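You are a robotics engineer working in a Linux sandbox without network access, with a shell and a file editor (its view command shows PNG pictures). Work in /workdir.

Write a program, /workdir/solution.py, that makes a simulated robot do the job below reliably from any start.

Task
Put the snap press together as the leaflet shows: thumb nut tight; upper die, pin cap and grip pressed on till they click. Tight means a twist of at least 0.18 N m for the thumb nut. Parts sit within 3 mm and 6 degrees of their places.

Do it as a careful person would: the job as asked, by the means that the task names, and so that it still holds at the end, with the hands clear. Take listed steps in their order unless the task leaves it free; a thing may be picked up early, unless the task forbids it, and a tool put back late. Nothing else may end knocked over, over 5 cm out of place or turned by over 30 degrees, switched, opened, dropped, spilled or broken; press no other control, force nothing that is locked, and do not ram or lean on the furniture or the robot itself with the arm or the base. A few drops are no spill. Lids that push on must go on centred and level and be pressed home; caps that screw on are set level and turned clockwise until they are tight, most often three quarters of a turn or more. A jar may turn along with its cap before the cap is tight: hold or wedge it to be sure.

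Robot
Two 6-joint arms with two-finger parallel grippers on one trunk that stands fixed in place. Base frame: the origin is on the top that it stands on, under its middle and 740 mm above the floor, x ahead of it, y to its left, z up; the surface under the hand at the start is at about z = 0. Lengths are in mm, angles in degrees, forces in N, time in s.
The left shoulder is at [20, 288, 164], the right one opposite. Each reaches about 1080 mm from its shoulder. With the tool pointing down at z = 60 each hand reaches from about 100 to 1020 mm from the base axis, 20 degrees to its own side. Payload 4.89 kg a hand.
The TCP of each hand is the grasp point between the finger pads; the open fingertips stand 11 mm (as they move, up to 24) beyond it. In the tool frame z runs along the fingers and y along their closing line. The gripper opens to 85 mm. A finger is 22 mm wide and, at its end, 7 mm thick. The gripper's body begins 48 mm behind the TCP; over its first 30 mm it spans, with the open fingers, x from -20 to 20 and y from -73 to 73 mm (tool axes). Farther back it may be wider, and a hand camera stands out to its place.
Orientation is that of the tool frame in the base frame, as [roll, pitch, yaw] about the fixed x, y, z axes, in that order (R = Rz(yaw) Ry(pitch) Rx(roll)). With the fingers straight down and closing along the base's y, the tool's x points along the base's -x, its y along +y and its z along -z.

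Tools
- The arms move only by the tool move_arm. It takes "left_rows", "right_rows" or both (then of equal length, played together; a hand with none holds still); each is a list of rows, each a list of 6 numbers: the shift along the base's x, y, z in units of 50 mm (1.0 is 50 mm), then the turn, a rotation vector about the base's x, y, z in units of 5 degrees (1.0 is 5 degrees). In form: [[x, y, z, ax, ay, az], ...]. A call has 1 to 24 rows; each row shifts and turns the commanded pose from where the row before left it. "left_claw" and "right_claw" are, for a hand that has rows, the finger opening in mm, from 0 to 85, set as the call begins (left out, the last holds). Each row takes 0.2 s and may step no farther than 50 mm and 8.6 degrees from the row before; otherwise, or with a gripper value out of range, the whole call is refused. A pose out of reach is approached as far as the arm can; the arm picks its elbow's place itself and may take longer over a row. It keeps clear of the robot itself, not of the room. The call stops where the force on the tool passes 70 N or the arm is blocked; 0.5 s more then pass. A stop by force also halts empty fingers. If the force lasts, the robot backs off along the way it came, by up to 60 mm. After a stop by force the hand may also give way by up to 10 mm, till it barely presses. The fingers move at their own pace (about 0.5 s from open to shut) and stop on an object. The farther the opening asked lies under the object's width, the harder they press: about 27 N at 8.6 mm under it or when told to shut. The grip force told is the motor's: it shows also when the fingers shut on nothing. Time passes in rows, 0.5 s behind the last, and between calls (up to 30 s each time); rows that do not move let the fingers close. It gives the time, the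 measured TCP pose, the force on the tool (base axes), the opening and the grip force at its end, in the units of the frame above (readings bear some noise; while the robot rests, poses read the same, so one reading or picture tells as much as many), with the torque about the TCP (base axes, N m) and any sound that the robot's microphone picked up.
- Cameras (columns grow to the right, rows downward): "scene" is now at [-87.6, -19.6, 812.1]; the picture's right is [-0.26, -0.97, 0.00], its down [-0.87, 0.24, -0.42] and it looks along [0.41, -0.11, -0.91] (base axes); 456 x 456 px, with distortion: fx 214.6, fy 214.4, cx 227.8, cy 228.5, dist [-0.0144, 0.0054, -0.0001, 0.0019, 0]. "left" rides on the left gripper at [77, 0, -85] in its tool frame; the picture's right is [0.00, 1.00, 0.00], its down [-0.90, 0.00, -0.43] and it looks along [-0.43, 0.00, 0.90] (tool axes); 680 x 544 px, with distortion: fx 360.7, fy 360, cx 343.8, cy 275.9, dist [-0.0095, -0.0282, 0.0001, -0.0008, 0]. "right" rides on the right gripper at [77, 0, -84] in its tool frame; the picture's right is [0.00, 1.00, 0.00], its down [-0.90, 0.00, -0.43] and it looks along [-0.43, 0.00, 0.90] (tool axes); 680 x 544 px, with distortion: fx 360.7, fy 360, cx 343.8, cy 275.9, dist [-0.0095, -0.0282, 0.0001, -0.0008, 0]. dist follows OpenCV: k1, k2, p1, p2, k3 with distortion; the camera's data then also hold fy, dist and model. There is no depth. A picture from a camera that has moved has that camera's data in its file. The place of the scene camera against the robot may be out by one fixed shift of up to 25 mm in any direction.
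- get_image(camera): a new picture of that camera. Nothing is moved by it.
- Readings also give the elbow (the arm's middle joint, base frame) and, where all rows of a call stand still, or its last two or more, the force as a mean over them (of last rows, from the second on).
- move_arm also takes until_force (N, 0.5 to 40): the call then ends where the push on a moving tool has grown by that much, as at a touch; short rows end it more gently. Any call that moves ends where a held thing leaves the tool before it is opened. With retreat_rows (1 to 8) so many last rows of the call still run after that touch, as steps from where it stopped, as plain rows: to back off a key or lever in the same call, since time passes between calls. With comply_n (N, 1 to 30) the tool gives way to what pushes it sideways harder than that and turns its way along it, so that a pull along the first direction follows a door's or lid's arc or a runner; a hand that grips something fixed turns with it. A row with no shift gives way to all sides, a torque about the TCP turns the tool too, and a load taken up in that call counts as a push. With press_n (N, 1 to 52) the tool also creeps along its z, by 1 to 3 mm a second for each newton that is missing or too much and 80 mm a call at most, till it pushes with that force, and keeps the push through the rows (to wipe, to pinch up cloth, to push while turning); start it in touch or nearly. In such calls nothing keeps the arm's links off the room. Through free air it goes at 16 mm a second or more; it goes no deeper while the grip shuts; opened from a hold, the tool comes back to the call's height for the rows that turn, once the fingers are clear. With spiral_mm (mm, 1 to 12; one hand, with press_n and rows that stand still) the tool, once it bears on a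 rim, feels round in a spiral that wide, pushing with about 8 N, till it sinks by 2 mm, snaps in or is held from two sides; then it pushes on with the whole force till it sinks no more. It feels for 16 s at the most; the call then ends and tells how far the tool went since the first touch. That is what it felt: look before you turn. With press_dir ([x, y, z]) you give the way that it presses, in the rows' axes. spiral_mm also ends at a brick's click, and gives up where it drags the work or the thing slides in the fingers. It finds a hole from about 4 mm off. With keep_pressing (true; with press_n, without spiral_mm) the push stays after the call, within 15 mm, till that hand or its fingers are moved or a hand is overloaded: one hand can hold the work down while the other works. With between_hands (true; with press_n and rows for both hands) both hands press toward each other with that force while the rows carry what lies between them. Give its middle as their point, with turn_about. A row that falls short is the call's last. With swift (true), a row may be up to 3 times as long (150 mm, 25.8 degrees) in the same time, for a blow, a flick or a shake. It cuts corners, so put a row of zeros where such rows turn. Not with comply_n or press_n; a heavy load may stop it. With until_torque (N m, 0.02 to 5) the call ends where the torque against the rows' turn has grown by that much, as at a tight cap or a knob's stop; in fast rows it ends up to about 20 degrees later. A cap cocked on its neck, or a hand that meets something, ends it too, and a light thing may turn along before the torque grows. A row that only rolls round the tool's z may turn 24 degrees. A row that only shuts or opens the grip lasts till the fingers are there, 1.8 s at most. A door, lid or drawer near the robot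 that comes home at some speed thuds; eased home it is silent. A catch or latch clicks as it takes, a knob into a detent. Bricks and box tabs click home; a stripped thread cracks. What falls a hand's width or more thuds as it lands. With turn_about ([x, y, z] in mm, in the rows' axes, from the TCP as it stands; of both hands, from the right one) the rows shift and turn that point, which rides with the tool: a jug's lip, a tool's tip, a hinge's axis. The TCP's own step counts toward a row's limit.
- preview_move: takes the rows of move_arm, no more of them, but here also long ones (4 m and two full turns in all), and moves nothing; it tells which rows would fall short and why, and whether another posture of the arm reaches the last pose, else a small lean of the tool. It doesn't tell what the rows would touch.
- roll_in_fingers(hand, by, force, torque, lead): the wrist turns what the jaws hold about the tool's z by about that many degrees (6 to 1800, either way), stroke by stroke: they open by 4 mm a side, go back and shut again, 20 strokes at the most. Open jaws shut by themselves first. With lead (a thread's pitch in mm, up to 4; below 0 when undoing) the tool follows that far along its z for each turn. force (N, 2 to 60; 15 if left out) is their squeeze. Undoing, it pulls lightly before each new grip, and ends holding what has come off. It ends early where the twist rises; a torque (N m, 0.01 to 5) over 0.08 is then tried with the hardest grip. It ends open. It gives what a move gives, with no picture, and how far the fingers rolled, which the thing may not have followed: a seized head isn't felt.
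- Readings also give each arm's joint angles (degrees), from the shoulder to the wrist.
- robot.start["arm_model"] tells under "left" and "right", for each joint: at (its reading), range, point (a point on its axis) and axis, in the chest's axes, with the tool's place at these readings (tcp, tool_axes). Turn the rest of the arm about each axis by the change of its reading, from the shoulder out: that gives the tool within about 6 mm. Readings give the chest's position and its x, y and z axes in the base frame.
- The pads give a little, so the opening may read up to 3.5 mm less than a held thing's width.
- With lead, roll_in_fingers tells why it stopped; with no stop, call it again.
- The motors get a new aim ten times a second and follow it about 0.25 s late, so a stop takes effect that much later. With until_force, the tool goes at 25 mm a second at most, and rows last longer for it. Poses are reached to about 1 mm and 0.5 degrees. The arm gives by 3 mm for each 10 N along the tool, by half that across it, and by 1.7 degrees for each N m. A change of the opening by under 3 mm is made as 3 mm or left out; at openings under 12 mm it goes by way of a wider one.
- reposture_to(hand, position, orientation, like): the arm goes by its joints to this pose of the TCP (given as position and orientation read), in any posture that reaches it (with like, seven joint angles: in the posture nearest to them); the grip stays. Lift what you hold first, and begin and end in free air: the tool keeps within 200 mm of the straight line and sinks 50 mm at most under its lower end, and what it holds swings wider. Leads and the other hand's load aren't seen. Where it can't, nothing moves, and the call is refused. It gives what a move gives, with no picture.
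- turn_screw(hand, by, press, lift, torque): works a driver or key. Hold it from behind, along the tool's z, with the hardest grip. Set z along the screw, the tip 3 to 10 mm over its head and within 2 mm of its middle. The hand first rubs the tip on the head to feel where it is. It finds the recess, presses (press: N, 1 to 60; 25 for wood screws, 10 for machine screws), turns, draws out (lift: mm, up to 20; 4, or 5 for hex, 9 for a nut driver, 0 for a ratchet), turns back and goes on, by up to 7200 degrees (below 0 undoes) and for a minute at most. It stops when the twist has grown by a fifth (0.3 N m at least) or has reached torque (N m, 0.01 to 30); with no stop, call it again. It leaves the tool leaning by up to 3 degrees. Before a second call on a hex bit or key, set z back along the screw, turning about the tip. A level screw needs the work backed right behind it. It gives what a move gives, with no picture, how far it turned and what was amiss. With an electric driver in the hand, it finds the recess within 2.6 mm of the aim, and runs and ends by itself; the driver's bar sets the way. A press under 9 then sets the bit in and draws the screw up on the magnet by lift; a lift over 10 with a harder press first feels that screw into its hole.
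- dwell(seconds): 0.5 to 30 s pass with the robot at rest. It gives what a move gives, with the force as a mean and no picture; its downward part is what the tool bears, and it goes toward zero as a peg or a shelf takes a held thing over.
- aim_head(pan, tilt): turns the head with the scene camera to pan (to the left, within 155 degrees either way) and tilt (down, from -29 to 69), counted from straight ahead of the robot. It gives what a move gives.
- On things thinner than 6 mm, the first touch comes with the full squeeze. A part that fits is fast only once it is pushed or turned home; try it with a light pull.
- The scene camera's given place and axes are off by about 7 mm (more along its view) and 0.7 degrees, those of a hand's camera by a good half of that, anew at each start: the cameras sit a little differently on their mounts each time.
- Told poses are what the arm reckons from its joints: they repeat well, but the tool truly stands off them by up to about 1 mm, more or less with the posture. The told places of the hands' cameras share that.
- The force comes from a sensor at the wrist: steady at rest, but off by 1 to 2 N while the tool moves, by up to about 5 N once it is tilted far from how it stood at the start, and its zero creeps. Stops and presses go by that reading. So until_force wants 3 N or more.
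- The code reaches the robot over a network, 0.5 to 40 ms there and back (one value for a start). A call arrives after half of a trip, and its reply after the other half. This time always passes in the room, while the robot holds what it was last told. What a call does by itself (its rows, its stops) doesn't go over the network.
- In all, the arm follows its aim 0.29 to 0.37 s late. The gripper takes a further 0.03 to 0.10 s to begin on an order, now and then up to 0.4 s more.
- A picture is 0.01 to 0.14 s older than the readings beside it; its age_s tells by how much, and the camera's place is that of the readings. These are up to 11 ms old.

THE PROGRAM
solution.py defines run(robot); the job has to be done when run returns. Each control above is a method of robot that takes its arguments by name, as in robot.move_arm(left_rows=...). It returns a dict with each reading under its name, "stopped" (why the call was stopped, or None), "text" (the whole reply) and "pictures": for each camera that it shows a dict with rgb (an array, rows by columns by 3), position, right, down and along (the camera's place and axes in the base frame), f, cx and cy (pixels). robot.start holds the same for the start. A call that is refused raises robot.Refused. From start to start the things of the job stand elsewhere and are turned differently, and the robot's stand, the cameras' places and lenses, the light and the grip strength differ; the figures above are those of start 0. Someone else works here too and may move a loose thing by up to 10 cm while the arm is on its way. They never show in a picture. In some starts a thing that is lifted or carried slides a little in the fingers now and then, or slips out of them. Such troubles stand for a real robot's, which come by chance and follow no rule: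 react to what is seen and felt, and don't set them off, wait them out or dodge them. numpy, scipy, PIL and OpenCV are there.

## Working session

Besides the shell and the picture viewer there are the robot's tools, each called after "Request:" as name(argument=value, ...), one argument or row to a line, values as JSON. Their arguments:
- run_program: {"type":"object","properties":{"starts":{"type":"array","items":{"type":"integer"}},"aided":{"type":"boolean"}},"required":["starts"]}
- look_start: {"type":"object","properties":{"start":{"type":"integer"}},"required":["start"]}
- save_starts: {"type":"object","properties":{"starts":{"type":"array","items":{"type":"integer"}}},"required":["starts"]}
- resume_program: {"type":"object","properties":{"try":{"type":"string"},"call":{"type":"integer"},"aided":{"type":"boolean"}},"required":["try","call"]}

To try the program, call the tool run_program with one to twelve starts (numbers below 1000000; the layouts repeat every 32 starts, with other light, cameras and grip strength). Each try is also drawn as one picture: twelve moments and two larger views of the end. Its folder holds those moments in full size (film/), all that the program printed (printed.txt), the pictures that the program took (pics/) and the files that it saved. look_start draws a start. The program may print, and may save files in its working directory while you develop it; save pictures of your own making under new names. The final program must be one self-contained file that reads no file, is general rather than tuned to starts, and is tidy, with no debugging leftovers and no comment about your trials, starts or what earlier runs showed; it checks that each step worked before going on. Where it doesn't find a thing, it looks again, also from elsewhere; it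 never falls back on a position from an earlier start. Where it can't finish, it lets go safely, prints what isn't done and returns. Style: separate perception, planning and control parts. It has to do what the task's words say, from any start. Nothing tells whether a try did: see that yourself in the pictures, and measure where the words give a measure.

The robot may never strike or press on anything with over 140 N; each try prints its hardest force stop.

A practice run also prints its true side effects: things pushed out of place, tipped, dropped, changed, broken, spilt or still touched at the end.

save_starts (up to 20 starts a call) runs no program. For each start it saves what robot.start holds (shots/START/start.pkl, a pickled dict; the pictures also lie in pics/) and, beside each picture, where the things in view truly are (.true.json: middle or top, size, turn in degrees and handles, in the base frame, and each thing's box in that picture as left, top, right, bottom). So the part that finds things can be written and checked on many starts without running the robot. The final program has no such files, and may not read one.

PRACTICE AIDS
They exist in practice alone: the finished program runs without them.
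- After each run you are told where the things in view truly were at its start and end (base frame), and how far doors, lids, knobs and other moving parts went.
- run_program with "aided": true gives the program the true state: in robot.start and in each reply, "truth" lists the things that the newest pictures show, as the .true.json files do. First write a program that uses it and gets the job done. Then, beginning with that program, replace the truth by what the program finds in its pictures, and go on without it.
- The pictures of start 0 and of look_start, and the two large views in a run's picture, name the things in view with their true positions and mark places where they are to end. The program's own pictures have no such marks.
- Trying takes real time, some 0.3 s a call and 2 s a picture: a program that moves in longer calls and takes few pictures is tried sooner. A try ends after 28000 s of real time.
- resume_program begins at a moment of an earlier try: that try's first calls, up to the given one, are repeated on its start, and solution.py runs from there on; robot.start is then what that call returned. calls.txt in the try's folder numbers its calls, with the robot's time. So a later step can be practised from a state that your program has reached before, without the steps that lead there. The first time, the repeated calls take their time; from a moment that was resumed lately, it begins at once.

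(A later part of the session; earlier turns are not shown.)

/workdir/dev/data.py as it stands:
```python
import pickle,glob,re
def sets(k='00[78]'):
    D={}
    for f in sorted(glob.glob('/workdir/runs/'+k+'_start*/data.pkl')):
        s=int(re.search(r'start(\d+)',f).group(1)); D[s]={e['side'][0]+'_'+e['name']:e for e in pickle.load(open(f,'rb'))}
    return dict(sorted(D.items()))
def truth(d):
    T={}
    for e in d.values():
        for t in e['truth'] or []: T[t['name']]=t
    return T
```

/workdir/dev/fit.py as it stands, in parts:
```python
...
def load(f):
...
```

View /workdir/runs/047_start193/film.png

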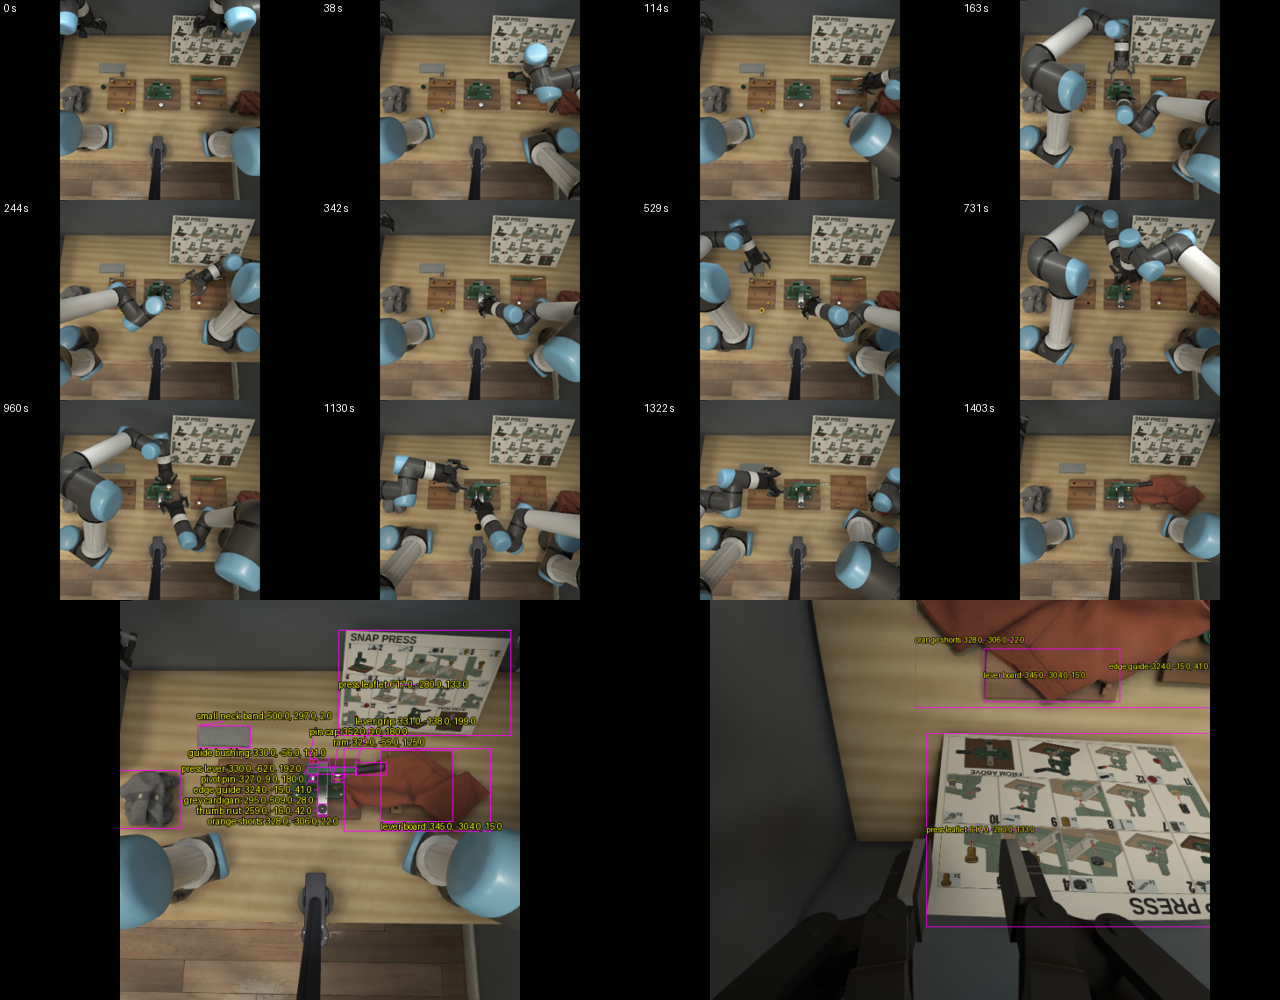

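```bash
cd /workdir; cat /tmp/t88.py; cat dev/lib.py; python3 /tmp/t88.py 047_start193 /tmp/a.png 0 | tail -3; cat runs/047_start193/printed.txt | tail -5
```

```text
exec(open('/workdir/dev/lib.py').read())
R=Run(sys.argv[1]); ns=[int(a) for a in sys.argv[3:]] or list(R.shots)
print(list(R.shots))
ims=[]
for n in ns:
    v=R.view(n); im=(255*np.clip(v.image,0,1)**.75).astype(np.uint8).copy(); cv2.putText(im,f'{n}{v.side}',(5,20),0,.7,(0,255,255),2); ims.append(im)
sheet(ims,sys.argv[2],2 if len(ims)<5 else 3)
import glob,sys,time,pickle,re,os
sys.path.insert(0,'/workdir/dev')
_src=''.join(open(f).read() for f in sorted(glob.glob('/workdir/src/[a-z]_*.py')))
open('/tmp/all.py','w').write(_src)
exec(compile(_src,'/tmp/all.py','exec'))
from data import *
from PIL import Image
np.set_printoptions(precision=2,suppress=True,linewidth=160)
ALL={**MODELS,'press':PRESS,'press board':PRESS_BOARD,'small board':SMALL_BOARD,'lever board':LEVER_BOARD,'leaflet':LEAFLET}
def mkviews(d):
    cams={'left':Camera(),'right':Camera()}; V={}
    for n,e in d.items():
        v=View(e['picture'],cams[e['side']],[Thing('hand',hand_model(round(e['opening']),False),e['pose'])],Thing('pads',pad_model(e['opening']),e['pose'])); v.tool=e['pose']; v.name=n; v.opening=e['opening']; V[n]=v
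    return cams,V
def rundir(k): return glob.glob(f'/workdir/runs/{k}*')[0]
class Run:
    """shots of a dev run: view(n) and things(n)"""
    def __init__(s,k):
        s.dir=rundir(k); s.shots={e['n']:e for e in pickle.load(open(s.dir+'/shots.pkl','rb'))}
        s.cams={}
        for e in s.shots.values():
            c=s.cams.setdefault(e['side'],Camera()); c.pose=e['cam']; c.cast=e['cast']
        import json
        s.files={}; fs=sorted(glob.glob(s.dir+'/pics/*.png'),key=lambda f:int(os.path.basename(f).split('_')[0]))
        pos={f:np.array(json.load(open(f[:-4]+'.json'))['position']) for f in fs}; last=-1
        for n,e in sorted(s.shots.items()):
            for k in range(last+1,len(fs)):
                if e['side'] in os.path.basename(fs[k]) and np.abs(pos[fs[k]]-e['picture']['position']).max()<.06 and not os.path.basename(fs[k]).startswith('000'): s.files[n]=fs[k]; last=k; break
    def view(s,n):
        e=s.shots[n]; pic=dict(e['picture'],rgb=np.array(Image.open(s.files[n]).convert('RGB')))
        p,o=e['hands'][e['side']]
        v=View(pic,s.cams[e['side']],[Thing(d,hand_model(round(q[1]),d!=e['side']),q[0]) for d,q in e['hands'].items()],Thing('pads',pad_model(o),p)); v.n=n; v.side=e['side']; v.tool=p; return v
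    def things(s,n): return {k:Thing(k,ALL[k],p) for k,p in s.shots[n]['things'].items()}
    def truth(s,n): return {t['name']:t for t in s.shots[n]['truth'] or []}
def six(p): return np.r_[p[:3,3],rotation_vector(p)]
def tile(v,things,others=None,size=300,pad=10,label='',focus=None):
    others=others or Solids(); P=[]
    for t in things: P.append(v.outline(t,Solids.union([others]+[o.solids for o in things if o is not t]))[1])
    uv=np.vstack(P); f=v.project(carry(focus.pose,np.vstack(focus.model.hulls))) if focus else uv
    if not len(f): return np.zeros((size,size,3),np.uint8)
    c=(f.min(0)+f.max(0))/2; S=size/((f.max(0)-f.min(0)).max()+2*pad)
    M=np.array([[S,0,size/2-S*c[0]],[0,S,size/2-S*c[1]]])
    im=cv2.warpAffine((255*np.clip(v.image,0,1)**.75).astype(np.uint8),M,(size,size),flags=cv2.INTER_CUBIC)
    for q in uv:
        x,y=np.round(M[:,:2]@q+M[:,2]).astype(int)
        if 0<x<size and 0<y<size: im[y-1:y+1,x-1:x+1]=(255,0,255)
    cv2.putText(im,label,(3,14),0,.45,(0,255,255)); return im
def sheet(ims,out,cols):
    ims=list(ims)
    while len(ims)%cols: ims.append(np.zeros_like(ims[0]))
    Image.fromarray(np.vstack([np.hstack(ims[i:i+cols]) for i in range(0,len(ims),cols)])).save(out)
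def dsc(P): return f'h{math.degrees(math.atan2(P[1,2],P[0,2])):.0f} t{angle_between(P[:3,2],-UP):.0f} cam{"up" if P[2,0]>=0 else "dn"}'
class FakeHand:
    def __init__(s,side,pose,opening): s.side,s.pose,s.opening,s.load,s.held=side,pose,opening,None,SAME
    def carrying(s,p): return p@inverse(s.held)
def shop_of(path,openings=(85,85)):
    st=pickle.load(open(path,'rb')); s=Workshop.__new__(Workshop)
    s.things={n:Thing(n,ALL[n],p) for n,p in st['things'].items()}; s.clutter=Solids(st['clutter']); vars(s).update(st['shop']); s.ruled_out=collections.defaultdict(list)
    s.hands={}
    for (d,q),o in zip(st['hands'].items(),openings):
        h=s.hands[d]=FakeHand(d,q['aim'],o); h.held=q['held']; h.load=s.things.get(q['load'])
        if h.load: h.handle=PARTS[h.load.name].handles[q.get('handle') or 0]; h.opening=h.handle.width
    s.mounted=[n for n in s.mounted if n in PARTS]
    j=Assembly(s); vars(j).update(st['job']); return j,s
def tune(build,params,name,pose,V,known,free=(2,2,0,0,0,0),steps=(.6,.3,.15),rounds=2):
    """coordinate search of model dims on mean fit residual"""
    def score(p):
        t=Thing(name,build(*p),pose)
        for v in V: v.pose=SAME; v.refresh()
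        seen=sightings(t,V,known); fit(seen,[(t,free)]+[(v,(.3,.3,.3,.05,.05,.05)) for v in V],(3,2,2))
        tot=n=0
        for v,_,o in seen:
            _,px,nr=v.outline(t,o)
            if len(px)>3:
                off,q=v.match(t,px,nr,2.5); tot+=(q*np.exp(-(off/.7)**2)).sum(); n+=len(px)
        return tot/n,t
    p=list(params); best,t=score(p)
    for st in steps:
        for k in list(range(len(p)))*rounds:
            for sg in(1,-1):
                q=list(p); q[k]+=sg*st; s,u=score(q)
                if s>best: best,p,t=s,q,u; break
    print(name,np.round(p,2),round(best,3),six(t.pose)); return t
[6, 10, 16, 20, 24, 28, 32, 38, 42, 46, 50, 54, 58, 62, 68, 74, 84, 88, 92, 99, 101, 105, 109, 116, 122, 135, 140, 145, 153, 155, 160, 272, 274, 278, 283, 287, 293, 299, 308, 313, 318, 326, 328, 334, 338, 343, 347, 357, 361, 365, 372, 374, 379, 383, 388, 392, 404, 408, 412, 420, 422, 428, 432, 437, 442, 454, 458, 462, 470, 472, 478, 483, 490, 496, 509, 513, 520, 523, 535, 539, 543, 564, 566, 571, 576, 580, 585, 589, 600, 605, 610, 621, 623, 628, 634, 640, 646, 659, 663, 667, 676, 678, 683, 688, 696, 699, 711, 715, 719, 737, 739, 745, 751, 756, 761, 767, 777, 782, 789, 810, 812]Traceback (most recent call last):
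  File "/tmp/t88.py", line 6, in <module>
    v=R.view(n); im=(255*np.clip(v.image,0,1)**.75).astype(np.uint8).copy(); cv2.putText(im,f'{n}{v.side}',(5,20),0,.7,(0,255,255),2); ims.append(im)
  File "<string>", line 30, in view
KeyError: 0
```

```bash
cd /workdir; python3 /tmp/t88.py 047_start193 /tmp/a.png 751 756 761 767 777 782 >/dev/null
```

```text
(no output)
```

View /tmp/a.png

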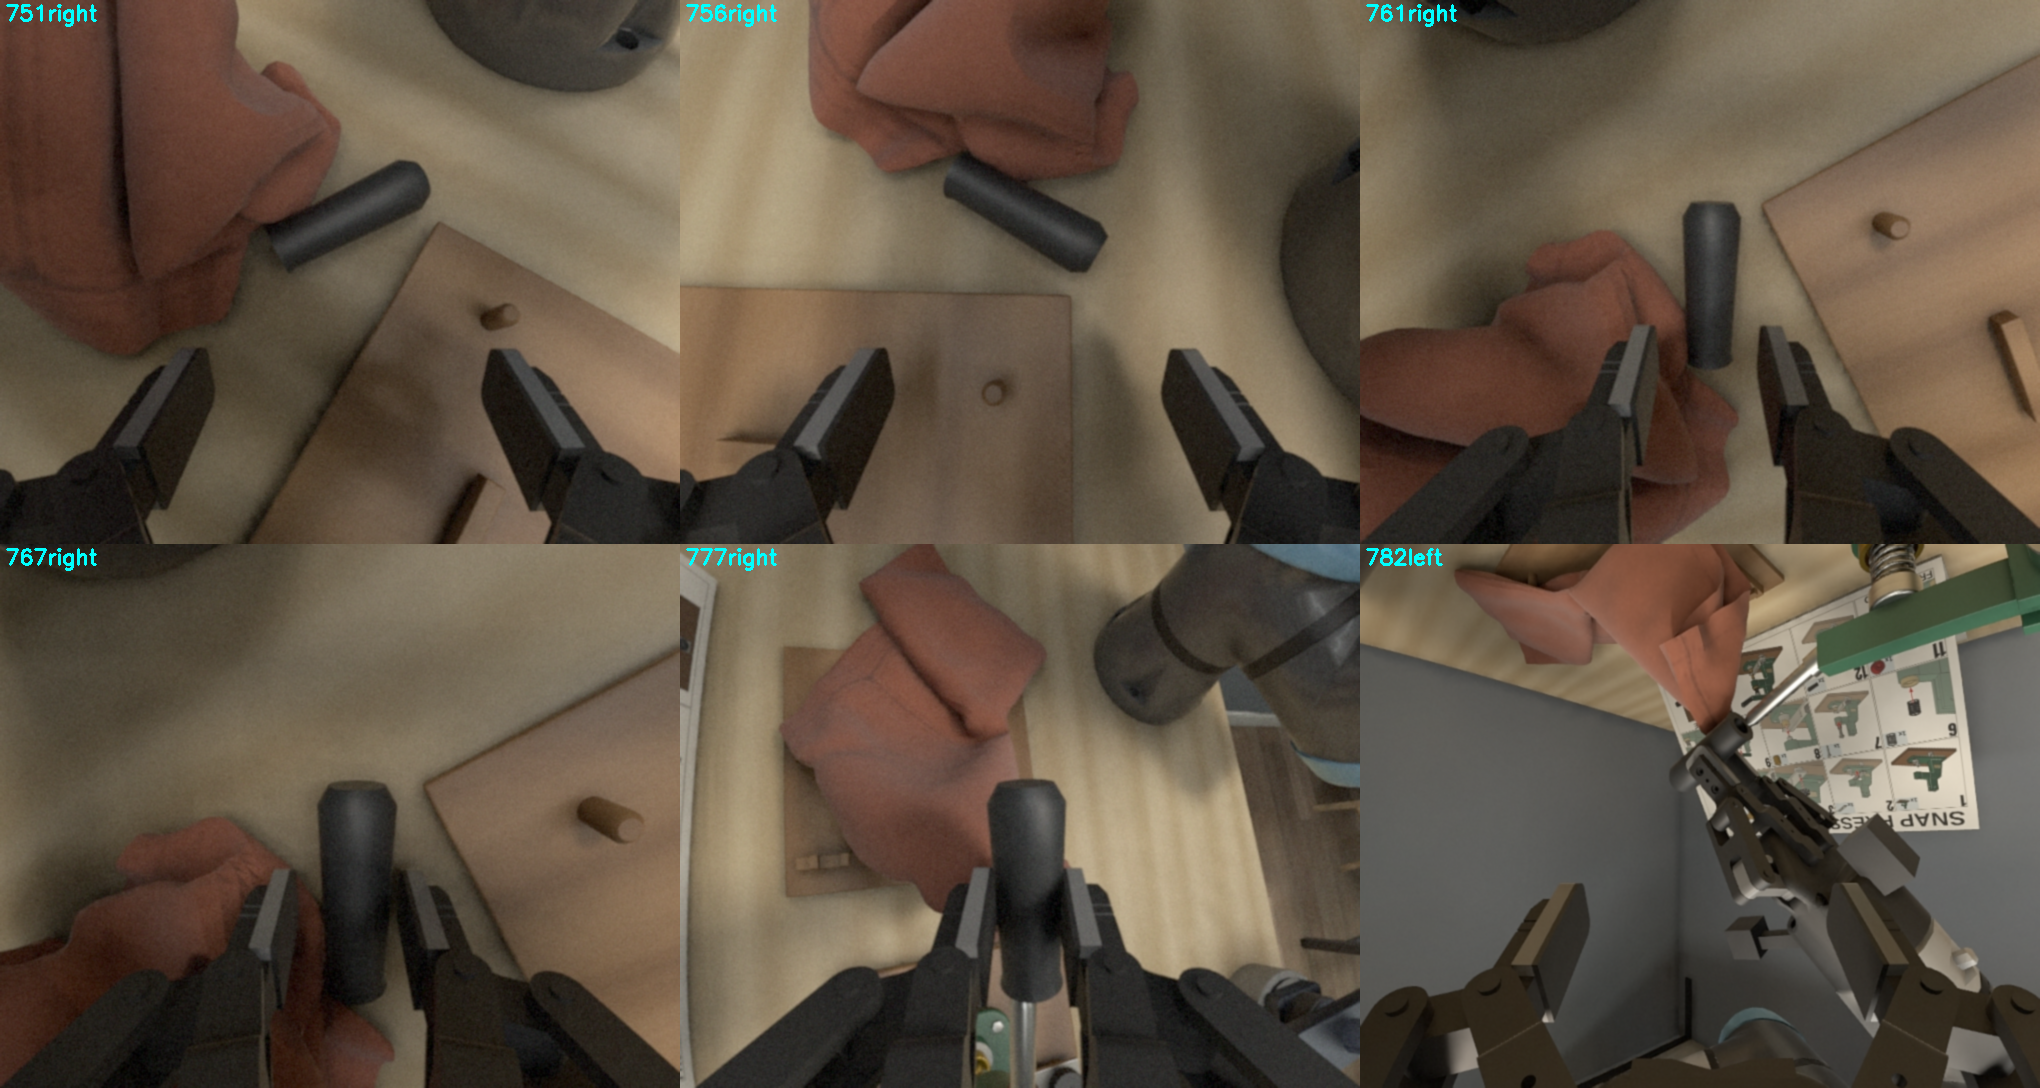

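```bash
cd /workdir; cat src/c_perception.py
```

```text
# =============================================================================
# Perception
# =============================================================================

def ramp(values, zero, one):
    return np.clip((values - zero) / (one - zero), 0, 1)


def disc(width):
    return cv2.getStructuringElement(cv2.MORPH_ELLIPSE, (width, width))


def likeness_of(colour, red, blue, image):
    """How much each pixel looks like a colour, from its log(R / G) and log(B / G)."""
    if colour == "green":
        return ramp(red, -0.05, -0.2) * ramp(blue, 0.0, -0.1)
    if colour == "red":
        return ramp(red + blue, 0.3, 0.42)
    if colour == "brown":
        return ramp(red + blue / 2, 0.03, 0.08) * ramp(red + blue, 0.26, 0.18)
    if colour == "bench":
        return ramp(red + blue / 2, 0.08, 0.04) * ramp(red - blue, 0.14, 0.26) * ramp(red + blue, -0.4, -0.28)
    if colour == "brass":
        brass = ramp(red + blue, -0.25, -0.45) * ramp(red, -0.1, 0.0)
        glare = ramp(image[..., 1], 0.8, 0.92) * cv2.dilate(brass, disc(17))
        return np.maximum(brass, glare)
    grey = ramp(red - blue, 0.32, 0.14) * ramp(red, -0.2, -0.1)
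    if colour == "paper":
        bright = ramp(image[..., 1] / np.percentile(image[..., 1], 90), 0.66, 0.76).astype(np.float32)
        return cv2.morphologyEx(grey * bright, cv2.MORPH_CLOSE, np.ones((41, 41)))
    if colour == "wire":
        shade = np.log(image[..., 1] + 0.05)
        streaks = cv2.blur(np.abs(shade - cv2.medianBlur(shade, 5)), (5, 5))
        streaks = ramp(cv2.morphologyEx(streaks, cv2.MORPH_CLOSE, disc(5)), 0.012, 0.03)
        return np.maximum(streaks, grey * 0.5) * cv2.dilate(ramp(red - blue, 0.4, 0.25), disc(5))
    return grey


BENCH = (120, 620), (-680, 680)
FLOOR = Box((-400, 1000), (-1000, 1000), (-100, -3)).solid
BENCH_TINT = np.array([0.13, -0.27])


class Thing:
    """A rigid thing of the scene at the pose where it is believed to be."""

    def __init__(self, name, model, pose):
        self.name, self.model, self.pose = name, model, pose

    @property
    def solids(self):
        return self.model.solids.moved(self.pose)

    @property
    def centre(self):
        return carry(self.pose, self.model.centre)

    @property
    def middle(self):
        """Its own axes, set at its centre."""
        return self.pose @ shift(*self.model.centre)

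    @property
    def balls(self):
        return placed(self.pose, self.model.balls)

    @property
    def is_level(self):
        """Whether its z stands upright or lies flat."""
        return not 0.01 < abs(self.pose[2, 2]) < 0.99995

    def is_near(self, pose, distance, angle):
        axes = (2,) if self.model.is_round else (0, 2)
        return (np.linalg.norm(self.centre - self.at(pose).centre) < distance
                and all(angle_between(self.pose[:3, axis], pose[:3, axis]) < angle for axis in axes))

    def at(self, pose):
        return Thing(self.name, self.model, pose)

    def about_centre(self, move):
        return self.at(self.middle @ move @ shift(*-self.model.centre))


class Camera:
    """What is learnt about a camera: how it sits against its told pose, and its colour cast."""

    def __init__(self):
        self.pose, self.cast = SAME, None

    def balance(self, tints):
        """Takes the cast from the bench, which fills most of the camera's first picture."""
        offsets = tints.reshape(-1, 2)[::7] - BENCH_TINT
        counts, *bins = np.histogram2d(*offsets.T, bins=25, range=[(-0.125, 0.125)] * 2)
        peak = np.unravel_index(cv2.GaussianBlur(counts, (0, 0), 1.5).argmax(), counts.shape)
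        self.cast = np.array([edges[k] + 0.005 for edges, k in zip(bins, peak)], np.float32)


def paint(hulls, corner, size):
    """The mask of these convex patches in a window of a picture."""
    mask = np.zeros(size[::-1], np.uint8)
    for pixels in hulls:
        cv2.fillConvexPoly(mask, cv2.convexHull(np.round((pixels - corner) * 8).astype(np.int32)), 1, shift=3)
    return mask


class Lens:
    """Where a camera stands and how it projects; hands are the grippers as they stood."""

    def __init__(self, picture, frame, hands):
        self.frame, self.hands = frame, hands
        self.hand_solids = Solids.union([hand.solids for hand in hands]).grown(1.5)
        self.focal = np.array([picture["f"], picture.get("fy", picture["f"])])
        self.middle = np.array([picture["cx"], picture["cy"]])
        self.distortion = picture.get("dist", np.zeros(5))
        self.size = np.array(picture["rgb"].shape[1::-1])

    @property
    def eye(self):
        return self.frame[:3, 3]

    def project(self, points):
        local = carry(inverse(self.frame), points)
        flat = local[..., :2] / np.maximum(local[..., 2:], 1)
        square = np.minimum((flat ** 2).sum(-1, keepdims=True), 2)
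        k1, k2, p1, p2, k3 = self.distortion
        skew = np.array([p2, p1])
        scale = 1 + square * (k1 + square * (k2 + square * k3)) + 2 * (flat @ skew)[..., None]
        return np.clip((flat * scale + square * skew) * self.focal + self.middle, -9000, 9000)

    def frames(self, pixels, border=4):
        return ((pixels > border) & (pixels < self.size - 1 - border)).all(-1)

    def hulls(self, pose, pieces):
        """The convex pieces of a thing at this pose, as far as they lie ahead of the camera, as pixels."""
        found = []
        for corners in (carry(pose, piece) for piece in pieces):
            depths = (corners - self.eye)[:, None] @ self.frame[:3, 2] - 25
            ahead = depths[:, 0] > 0
            if ahead.all():
                found.append(self.project(corners))
            elif ahead.any():
                shares = depths[ahead, None] / (depths[ahead, None] - depths[~ahead])
                cuts = corners[ahead, None] + shares * (corners[~ahead] - corners[ahead, None])
                found.append(self.project(np.vstack([corners[ahead], *cuts])))
        return found

    def silhouette(self, things, trim=True):
        return paint([hull for thing in things
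                      for hull in self.hulls(thing.pose, thing.model.all_hulls if trim else thing.model.hulls)],
                     (0, 0), self.size)

    def outline(self, thing, others):
        """Points, pixels and pixel normals of the edges of a thing that can be seen."""
        edges = thing.model.outline(carry(inverse(thing.pose), self.eye))
        points = carry(thing.pose, edges[:, :3])
        pixels = self.project(points)
        blockers = (others.grown(-1) + self.hand_solids).in_line(thing.centre, self.eye, thing.model.radius)
        seen = self.frames(pixels) & ~blockers.hide(points, self.eye)
        points, pixels = points[seen], pixels[seen]
        tangents = unit(self.project(points + 0.2 * edges[seen, 3:] @ thing.pose[:3, :3].T) - pixels)
        return points, pixels, tangents[:, ::-1] * (-1, 1)


def sample(image, pixels):
    pixels = pixels.astype(np.float32)
    return cv2.remap(image, pixels[..., 0], pixels[..., 1], cv2.INTER_CUBIC if image.ndim == 3 else cv2.INTER_LINEAR,
                     borderMode=cv2.BORDER_REPLICATE)


class View(Lens):
    """A picture; pose is the small error with which the arm held the camera for it."""

    def __init__(self, picture, camera, hands, pads):
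        self.pads = pads
        self.told = shift(*picture["position"])
        self.told[:3, :3] = Rotation.from_matrix(
            np.column_stack([picture[axis] for axis in ("right", "down", "along")])).as_matrix()
        self.camera, self.pose = camera, SAME
        super().__init__(picture, None, hands)
        self.refresh()
        self.image = cv2.GaussianBlur(picture["rgb"].astype(np.float32) / 255, (0, 0), 0.7)
        self._likeness = {}
        if camera.cast is None:
            camera.balance(self.tints)

    @property
    def tints(self):
        logs = np.log(cv2.GaussianBlur(self.image, (0, 0), 0.7) + 0.025)
        return logs[..., ::2] - logs[..., 1:2]

    def covered(self):
        """The pixels that the robot's hands take up."""
        return self.silhouette(self.hands)

    def refresh(self):
        self.frame = self.told @ self.camera.pose @ self.pose

    def likeness(self, colour):
        """The map of a colour; the last few are kept."""
        if colour not in self._likeness:
            tints = self.tints - self.camera.cast
            self._likeness = dict(list(self._likeness.items())[-2:])
            self._likeness[colour] = likeness_of(colour, tints[..., 0], tints[..., 1], self.image)
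        return self._likeness[colour]

    def cross_sections(self, thing, pixels, normals, steps):
        """Along each normal: how strong an edge there is, and how the thing's colour ends there."""
        tangents = normals[:, ::-1] * (-1, 1)
        lines = pixels[:, None] + normals[:, None] * steps[:, None]
        shades = sum(sample(self.image, lines + aside * tangents[:, None]) for aside in (-1.2, 0, 1.2)) / 3
        slopes = np.linalg.norm(np.gradient(shades, steps, axis=1), axis=2)
        slopes /= np.sqrt(shades.mean((1, 2)) + 0.02)[:, None]
        flanks = pixels[:, None] + normals[:, None] * np.array([[-2.0], [2.0]])
        inside = sample(self.silhouette([thing], trim=False), flanks)
        outward = inside[:, :1].astype(float) - inside[:, 1:]
        width = round(4 / (steps[1] - steps[0]))
        kernel = np.r_[np.ones(width), 0, -np.ones(width)][None] / width
        fall = cv2.filter2D(sample(self.likeness(thing.model.colour), lines), -1, kernel,
                            borderType=cv2.BORDER_REPLICATE)
        return slopes, fall * outward

    def match(self, thing, pixels, normals, reach):
        """How far along each normal the edge really lies, and how much to trust that."""
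        steps = np.arange(-reach - 4, reach + 4.1, 0.5)
        slopes, fall = self.cross_sections(thing, pixels, normals, steps)
        peaks = (slopes >= np.roll(slopes, 1, 1)) & (slopes > np.roll(slopes, -1, 1)) & (np.abs(steps) <= reach)
        quality = peaks * slopes / (slopes + 0.08) * np.maximum(0.5 + fall, 0.1)
        best = np.clip((quality * np.exp(-(steps / reach) ** 2)).argmax(1), 1, len(steps) - 2)
        rows = np.arange(len(best))
        before, top, after = (slopes[rows, best + k] for k in (-1, 0, 1))
        fine = np.clip((before - after) / np.minimum(2 * (before - 2 * top + after), -1e-9), -0.5, 0.5)
        return steps[best] + 0.5 * fine, quality[rows, best] * (top > 0.025)


SLACK = (0.5, 0.5, 0.5, 0.08, 0.08, 0.08)
BETWEEN_ARMS = (1, 1, 1, 0.12, 0.12, 0.12)
ON_BENCH = (10, 10, 0, 0, 0, 10)
IN_FINGERS = (2, 0.25, 2, 0.5, 2, 0.5)
ASKEW_IN_FINGERS = (2, 0.4, 2, 1, 3, 1)
LOOSE_IN_FINGERS = (3, 0.5, 3, 4, 4, 4)


def solids_of(things):
    return Solids.union([thing.solids for thing in things])


def sightings(thing, views, known):
    """What a fit of a thing rests on: each view, with the solids that may hide the thing in it."""
    others = solids_of(other for other in known if other.name != thing.name)
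    return [(view, thing, others) for view in views]


def fit(seen, freedoms, reaches=(6, 4, 3, 2, 2), focus=None):
    """Adjusts poses so that the edges of the things seen fall on the edges in the pictures.

    A freedom is (owner, spreads) or (owner, spreads, frame): the owner's pose may
    shift along and turn about the frame's axes by about so much.  Owners are
    things, cameras or views.  If a focus is given, the edges near that point count most.
    """
    owners = [freedom[0] for freedom in freedoms]
    frames = [freedom[2] if len(freedom) > 2 else freedom[0].middle if isinstance(freedom[0], Thing) else None
              for freedom in freedoms]
    firsts = [owner.pose for owner in owners]
    firmness = 1 / np.maximum(np.concatenate([freedom[1] for freedom in freedoms]), 1e-4) ** 2
    change = np.zeros(6 * len(owners))
    for reach in reaches:
        equations = []
        for view, thing, others in seen:
            points, pixels, normals = view.outline(thing, others)
            if len(points) < 4:
                continue
            local = carry(inverse(view.frame), points)
            sideways = normals * view.focal / local[:, 2:]
            pull = np.column_stack([sideways, -(sideways * local[:, :2]).sum(1) / local[:, 2]]) @ view.frame[:3, :3].T
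            rates = np.zeros((len(points), len(change)))
            for k, owner in enumerate(owners):
                if owner in (thing, view, view.camera):
                    frame, sign = (frames[k], 1) if owner is thing else (view.frame, -1)
                    origin = carry(frame, change[6 * k:6 * k + 3] * (owner is thing))
                    twist = np.radians(np.cross(points - origin, pull))
                    rates[:, 6 * k:6 * k + 6] = sign * np.hstack([pull @ frame[:3, :3], twist @ frame[:3, :3]])
            offsets, trust = view.match(thing, pixels, normals, reach)
            if focus is not None:
                trust = trust * 2 / (1 + ((points - focus) ** 2).sum(1) / 45 ** 2)
            equations.append((rates, offsets, trust))
        if not equations:
            return
        rates, offsets, trust = (np.concatenate(part) for part in zip(*equations))
        step = np.zeros_like(change)
        for width in (reach, reach / 2, reach / 3, reach / 3):
            weights = trust / (1 + ((offsets - rates @ step) / width) ** 2) ** 2 / max(1, reach / 3) ** 2
            step = np.linalg.solve(rates.T @ (rates * weights[:, None]) + np.diag(firmness),
                                   rates.T @ (weights * offsets) - firmness * change)
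        change += step
        for owner, frame, first, amounts in zip(owners, frames, firsts, change.reshape(-1, 6)):
            move = shift(*amounts[:3]) @ turn(*amounts[3:])
            owner.pose = first @ move if frame is None else frame @ move @ inverse(frame) @ first
        for view, _, _ in seen:
            view.refresh()


def edge_grades(seen):
    """From 0 to 1, how well the pictures bear out each piece of edge of the things seen."""
    grades = []
    for view, thing, others in seen:
        _, pixels, normals = view.outline(thing, others)
        if len(pixels) >= 4:
            steps = np.arange(-5, 5.1, 0.5)
            slopes, _ = view.cross_sections(thing, pixels, normals, steps)
            close = slopes[:, np.abs(steps) <= 0.6].max(1)
            beside = np.median(slopes[:, np.abs(steps) > 1.6], axis=1)
            grades += list(np.clip((close - beside) / (close + 0.04), 0, 1))
    return grades


def sharpness(seen):
    grades = edge_grades(seen)
    return sum(grades) / (len(grades) + 5)


def calibrate(press, views, known):
    """Learns the pose of the press and how the cameras sit, from the press and the finger pads."""
    seen = sightings(press, views, known)
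    cameras = list(dict.fromkeys(view.camera for view in views))
    freedoms = [(press, (5, 5, 0, 0, 0, 3))] + [(camera, (3, 3, 7, 0.4, 0.4, 0.4)) for camera in cameras]
    fit(seen, freedoms, (16, 12, 8, 6, 4, 3))
    fingers = [copy.copy(view) for view in views]
    for view in fingers:
        view.hand_solids = Solids()
    fit(seen + [(view, view.pads, Solids()) for view in fingers],
        freedoms + [(view, SLACK) for view in views], (6, 4, 3, 2, 2, 2))
    return min(sharpness([sighting]) for sighting in seen)


def follow_up(thing, views, known):
    """Corrects the pose of a thing that lies still by the last of these views; tells whether it may be there."""
    if len(edge_grades(sightings(thing, views[-1:], known))) < 12:
        return True
    lean = 0.2 if thing.is_level and abs(thing.pose[2, 2]) > 0.5 else 2
    spreads = (2, 2, 1, lean, lean, 0 if thing.model.is_round else 2)
    for reaches, slack in (((6, 4, 3, 2, 2), SLACK), ((14, 10, 6, 4, 3, 2), BETWEEN_ARMS)):
        fit(sightings(thing, views, known), [(thing, spreads)] + [(view, slack) for view in views[:-1]], reaches)
        grade = sharpness(sightings(thing, views[-1:], known))
        if grade > 0.4:
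            break
    return grade > 0.25


def slid(thing, pinch, views, known):
    """The pose of a held thing, which may have slid and turned between the pads, about their pinch.

    A pose is graded by all the edges that speak for it, so that it gains nothing by being hidden.
    """
    count = len(edge_grades(sightings(thing, views, known))) + 5
    others = solids_of(other for other in known if other is not thing)

    def tried(x, z, angle, spreads):
        guess = thing.at(pinch @ shift(x, 0, z) @ turn(0, angle, 0) @ inverse(pinch) @ thing.pose)
        seen = sightings(guess, views, known)
        fit(seen, [(guess, spreads, pinch)], (8, 6, 4, 3, 2))
        grades = np.array(edge_grades(seen))
        sunk = -others.grown(-2).clearance(guess.balls, 0)
        return 0.25 + (grades - 0.25).sum() / max(count, len(grades)) - 0.03 * sunk, guess.pose

    grade, pose = tried(0, 0, 0, IN_FINGERS)
    for doubtful, gain, slips in (
            (0.55, 0.05, itertools.product((-6, 0, 6), (-6, 0, 6), (-16, -8, 0, 8, 16), [ASKEW_IN_FINGERS])),
            (0.38, 0.12, itertools.product((-8, 0, 8), (-8, 0, 8), range(-48, 49, 12), [LOOSE_IN_FINGERS]))):
        if grade < doubtful:
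            (best, found), = by_score(itertools.starmap(tried, slips), 1)
            if best > max(grade, 0.3) + gain:
                grade, pose = best, found
    return pose


class Patches:
    """The patches of one colour in a view that no known thing accounts for."""

    def __init__(self, view, colour, known):
        def beside(taken):
            return 1 - cv2.dilate(taken | view.covered, disc(5)).astype(np.float32)

        known = [thing for thing in known if (thing.model.colour == "brown") == (colour == "brown")]
        alike = [hull for thing in known for hull in view.hulls(thing.pose, thing.model.hulls_like(colour))]
        self.view, self.open = view, beside(view.silhouette(known))
        self.map = (cv2.morphologyEx(view.likeness(colour), cv2.MORPH_CLOSE, disc(3))
                    * beside(paint(alike, (0, 0), view.size)))

    def shows(self, points):
        pixels = self.view.project(points)
        return self.view.frames(pixels) & (sample(self.view.covered, pixels) == 0)

    def blobs(self, points, girth):
        """How much the points lie in the middle of a patch about so thick."""
        widths = girth * self.view.focal[0] / np.linalg.norm(points - self.view.eye, axis=-1)
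        sizes = np.round(np.log(widths) / 0.3)
        pixels, shown, scores = self.view.project(points), self.shows(points), np.zeros(widths.shape)
        for size in np.unique(sizes[shown]):
            inner, outer = (cv2.blur(self.map, (round(math.exp(0.3 * size) * times) | 1,) * 2) for times in (0.8, 2.2))
            scores += (shown & (sizes == size)) * sample(inner - outer, pixels)
        return scores

    def overlap(self, thing, apron):
        """The areas that a thing's silhouette and the patches there, or on an apron round it, share and cover."""
        hulls = self.view.hulls(thing.pose, thing.model.hulls)
        pixels = np.vstack(hulls or [np.full((1, 2), -99)])
        border = int(np.clip(max(0.15 * np.ptp(pixels, axis=0).min(),
                                 apron * self.view.focal[0] / np.linalg.norm(thing.centre - self.view.eye)), 6, 60))
        low = np.clip(pixels.min(0) - border - 2, 0, self.view.size).astype(int)
        high = np.clip(pixels.max(0) + border + 2, 0, self.view.size).astype(int)
        if (high <= low).any():
            return 0, 0
        window = np.s_[low[1]:high[1], low[0]:high[0]]
        mask = paint(hulls, low, high - low)
        rim = cv2.dilate(mask, np.ones((2 * border + 1,) * 2, np.uint8)) - mask
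        shown = self.map[window]
        mirrors = paint(self.view.hulls(thing.pose, thing.model.mirrors), low, high - low)
        due = np.maximum(shown, 0.2 + 0.8 * self.open[window] * (1 - mirrors))
        return (shown * mask).sum(), (due * mask + shown * rim).sum()


def overlap(thing, patches, apron=0.0):
    common, either = np.sum([patch.overlap(thing, apron) for patch in patches], axis=0)
    return common / (either + 1)


def climb(thing, patches, spreads):
    """Shifts and turns a thing, as far as its spreads let it, to where it overlaps best."""
    best = overlap(thing, patches)
    moves = [move for move, free in zip(np.diag([thing.model.radius / 12 + 1.5] * 3 + [9] * 3), spreads) if free]
    for scale, move, sign in itertools.product((1, 0.4), moves * 2, (1, -1)):
        step = shift(*sign * scale * move[:3]) @ turn(*sign * scale * move[3:])
        for _ in range(8):
            moved = thing.about_centre(step)
            score = overlap(moved, patches)
            if score <= best:
                break
            thing, best = moved, score
    return best, thing


def spots(patches, girth, region, count):
    """Places in a region (three spans) where the views agree on a patch about so thick.

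    Each place that is taken counts against its neighbours, so that one large patch doesn't yield them all.
    """
    def agreement(points):
        seen = sum((patch.shows(points) for patch in patches), np.zeros(points.shape[:2]))
        return sum(patch.blobs(points, girth) for patch in patches) / (seen + 1.0) * (seen >= min(2, len(patches)))

    step = max(3.0, girth / 8)
    grid = np.stack(np.meshgrid(spread(*region[0], step), spread(*region[1], step), spread(*region[2], 2 * step)), -1)
    grid = grid.reshape(len(grid), -1, 3)
    scores = np.vstack([agreement(rows) for rows in np.array_split(grid, 1 + grid.size // 400000)])
    scores, grid, found = scores[scores > 0.04], grid[scores > 0.04], []
    while len(found) < count and len(scores):
        found.append(grid[scores.argmax()])
        apart = np.linalg.norm((grid - found[-1])[:, :2], axis=1)
        scores = scores * (1 - 0.15 * (apart < 90))
        scores, grid = scores[apart > girth * 0.45], grid[apart > girth * 0.45]
    return found


APRON = 25.0


def likely_turns(model, upright_only):
    if upright_only:
        return [turn(0, 0, yaw) for yaw in (range(-30, 31, 10) if model is LEAFLET else range(0, 360, 15))]
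    if model.is_round:
        return [turn(0, 0, yaw) @ turn(0, tilt, 0) for tilt, step in
                ((0, 360), (25, 60), (50, 30), (75, 22), (90, 22), (105, 22), (130, 45), (180, 360))
                for yaw in range(0, 360, step)]
    return [turn(0, 0, yaw) @ turn(*lean) for yaw in range(0, 180, 10)
            for lean in ((0, 0, 0), (30, 0, 0), (-30, 0, 0), (90, 0, 0), (0, 90, 0))]


def by_score(entries, count):
    return sorted(entries, key=lambda entry: -entry[0])[:count]


def at_same_place(thing, others):
    """How many of some other guesses put a thing at much the same place."""
    return sum(np.linalg.norm(thing.centre - other.centre) < 20 + thing.model.radius / 3 for other in others)


def varied(entries, count, crowd):
    """The best of some entries (score, thing, ...), with no more than a crowd of them at one place."""
    kept = []
    for entry in by_score(entries, len(entries)):
        if at_same_place(entry[1], [other[1] for other in kept]) < crowd:
            kept.append(entry)
    return kept[:count]


def look_alikes(thing, patches):
    """Other poses in which a thing would show much the same silhouette, as (overlap, thing)."""
    model = thing.model
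    if model.is_round:
        axes = UP, UP + 0.02, thing.pose[:3, 2] * (1, 1, 0) + 1e-6
        turns = [pointing(axis) @ twin for axis in axes for twin in model.twins]
        others = [thing.at(shift(*thing.centre) @ turned @ shift(*-model.centre)) for turned in turns]
    else:
        others = [thing.about_centre(twin @ turn(*roll * model.length_axis))
                  for twin in model.twins for roll in range(-80, 81, 20)]
        others = [other for _, other in by_score(((overlap(other, patches), other) for other in others), 14)]
    return [climb(other, patches, (1, 1, 1)) for other in others]


def search(thing, views, known, region, upright_only=False, tried=(), ruled_out=()):
    """Looks for a thing in a region; gives (merit, thing) for the best poses, the best first.

    Poses to be tried besides may be given, and guesses that have proved wrong.  A merit runs from 0 to 1.
    """
    model, known = thing.model, [other for other in known if other.name != thing.name]
    spreads = ON_BENCH if upright_only else (10, 10, 10, 20, 20, 0 if model.is_round else 20)
    patches = [Patches(view, model.colour, known) for view in views]
    blockers, apron = solids_of(known).grown(-3), APRON * (model.colour == "grey")

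    def witnesses(point):
        clear = [patch for patch in patches if patch.shows(point[None, None]).all()
                 and (upright_only or not blockers.hide(point[None] + 5 * UP, patch.view.eye).all())]
        return sorted(clear, key=lambda patch: np.linalg.norm(patch.view.eye - point))[:4] or patches

    def rated(guess, near):
        seen = sightings(guess, [patch.view for patch in near], known)
        stands = model.is_round and guess.is_level and abs(guess.pose[2, 2]) > 0.5
        fit(seen, [(guess, (10, 10, 10, 0, 0, 0) if stands else spreads)], (8, 5, 4, 3, 2))
        stayed = any(guess.is_near(pose, 7, 10) for pose in tried)
        gap = 0 if upright_only or stayed else (blockers + FLOOR).clearance(guess.balls)
        sunk, afloat = max(-gap, 0), max(min(gap - 8, guess.balls[:, 2].min() - 30), 0)
        askew = 0.25 < abs(guess.pose[2, 2]) < 0.98
        overturned = not model.is_round and guess.pose[2, 2] < -0.95
        merit = (overlap(guess, near, apron) + 2 * sharpness(seen)) / 3
        merit += 0.02 * stands + 0.04 * stayed
        return merit - 0.02 * sunk - 0.005 * afloat - 0.03 * askew - 0.08 * overturned, guess

    rough, wide = [], np.ptp(region[0]) > 99 and not upright_only
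    for spot in spots(patches, model.girth, region, 16 if wide else 8):
        near = witnesses(spot)
        guesses = (thing.at(shift(*spot) @ turned @ shift(*-model.centre))
                   for turned in likely_turns(model, upright_only))
        rough += by_score(((overlap(guess, near), guess, near) for guess in guesses), 2 if wide else 6)
    climbed = [(climb(guess, near, spreads)[1], near) for _, guess, near in by_score(rough, 32 if wide else 14)]
    climbed = [(overlap(guess, near, apron * wide), guess, near) for guess, near in climbed
               if not at_same_place(guess, ruled_out)]
    starts = [(guess, near) for _, guess, near in varied(climbed, 10 if wide else 9, 2 if wide else 8)]
    starts += [(thing.at(pose), witnesses(thing.at(pose).centre)) for pose in tried]
    results = [rated(guess.about_centre(twin), near) for guess, near in starts for twin in model.twins]
    for _, guess in varied(results, 3 if wide else 1, 1):
        if upright_only:
            results = [rated(other, patches) for other in (climb(guess, patches, spreads)[1], guess)]
        else:
            near = witnesses(guess.centre)
            results += [rated(other, near) for _, other in look_alikes(guess, near)]
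    return by_score(results, len(results))


def candidates(results, count):
    """The things at the most promising places that a search has given."""
    return [thing for merit, thing in varied(results, count, 1) if merit > 0.25]


def heaps(views, known):
    """Columns around what else lies on the bench: the places where no view shows the bare top."""
    cell = 12.0
    grid = np.stack(np.meshgrid(np.arange(*BENCH[0], cell), np.arange(*BENCH[1], cell), np.arange(6, 90, cell)), -1)
    strange, plain = 0, 0
    for view in views:
        pixels = view.project(grid.reshape(len(grid), -1, 3))
        tall = view.silhouette([thing for thing in known if thing.centre[2] > 80]) | view.covered
        shown = view.frames(pixels) & (sample(cv2.dilate(tall, disc(15)), pixels) == 0)
        usual = np.maximum(view.likeness("bench"), cv2.dilate(view.silhouette(known), disc(7)))
        usual = sample(usual, pixels) > 0.5
        strange, plain = strange + (shown & ~usual), plain + (shown & usual)
    filled = ((strange >= 2) & (plain <= strange / 4)).reshape(grid.shape[:3])
    ground = cv2.morphologyEx(filled[..., 0].astype(np.uint8), cv2.MORPH_OPEN, np.ones((3, 3), np.uint8))
    heights = ground * np.cumprod(filled, axis=2).sum(2) * cell
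    return Solids.union([Solids.one(shift(*grid[i, j, 0, :2], 0), (cell / 2, cell / 2, heights[i, j]), False)
                         for i, j in np.argwhere(heights)])
```

```bash
cd /workdir; cat dev/data.py | head -40; cat > /tmp/t100.py <<'E'
import json,glob,numpy as np
for s in range(32):
    T={}
    for f in glob.glob(f'/workdir/shots/{s}/**/*.true.json',recursive=True):
        d=json.load(open(f))
        for t in (d if isinstance(d,list) else d.get('things',d)):
            T[t['name']]=t
    def c(t): return np.array(t.get('middle',t.get('top')))
    y0=[c(t)[1] for n,t in T.items() if 'frame' in n or n.startswith('snap') or n=='press']
    y0=y0[0] if y0 else 0
    out=[]
    for n in ('edge guide','thumb nut','guide bushing','return spring','pin cap','lever grip'):
        if n in T and abs(c(T[n])[1]-y0)>350: out.append(f'{n} ({c(T[n])[0]:.0f},{c(T[n])[1]-y0:.0f},{c(T[n])[2]:.0f})')
    print(s,round(y0),out)
print(list(T))
E
python3 /tmp/t100.py
```

```text
import pickle,glob,re
def sets(k='00[78]'):
    D={}
    for f in sorted(glob.glob('/workdir/runs/'+k+'_start*/data.pkl')):
        s=int(re.search(r'start(\d+)',f).group(1)); D[s]={e['side'][0]+'_'+e['name']:e for e in pickle.load(open(f,'rb'))}
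    return dict(sorted(D.items()))
def truth(d):
    T={}
    for e in d.values():
        for t in e['truth'] or []: T[t['name']]=t
    return TTraceback (most recent call last):
  File "/tmp/t100.py", line 9, in <module>
    y0=[c(t)[1] for n,t in T.items() if 'frame' in n or n.startswith('snap') or n=='press']
        ~~~~^^^
IndexError: too many indices for array: array is 0-dimensional, but 1 were indexed
```

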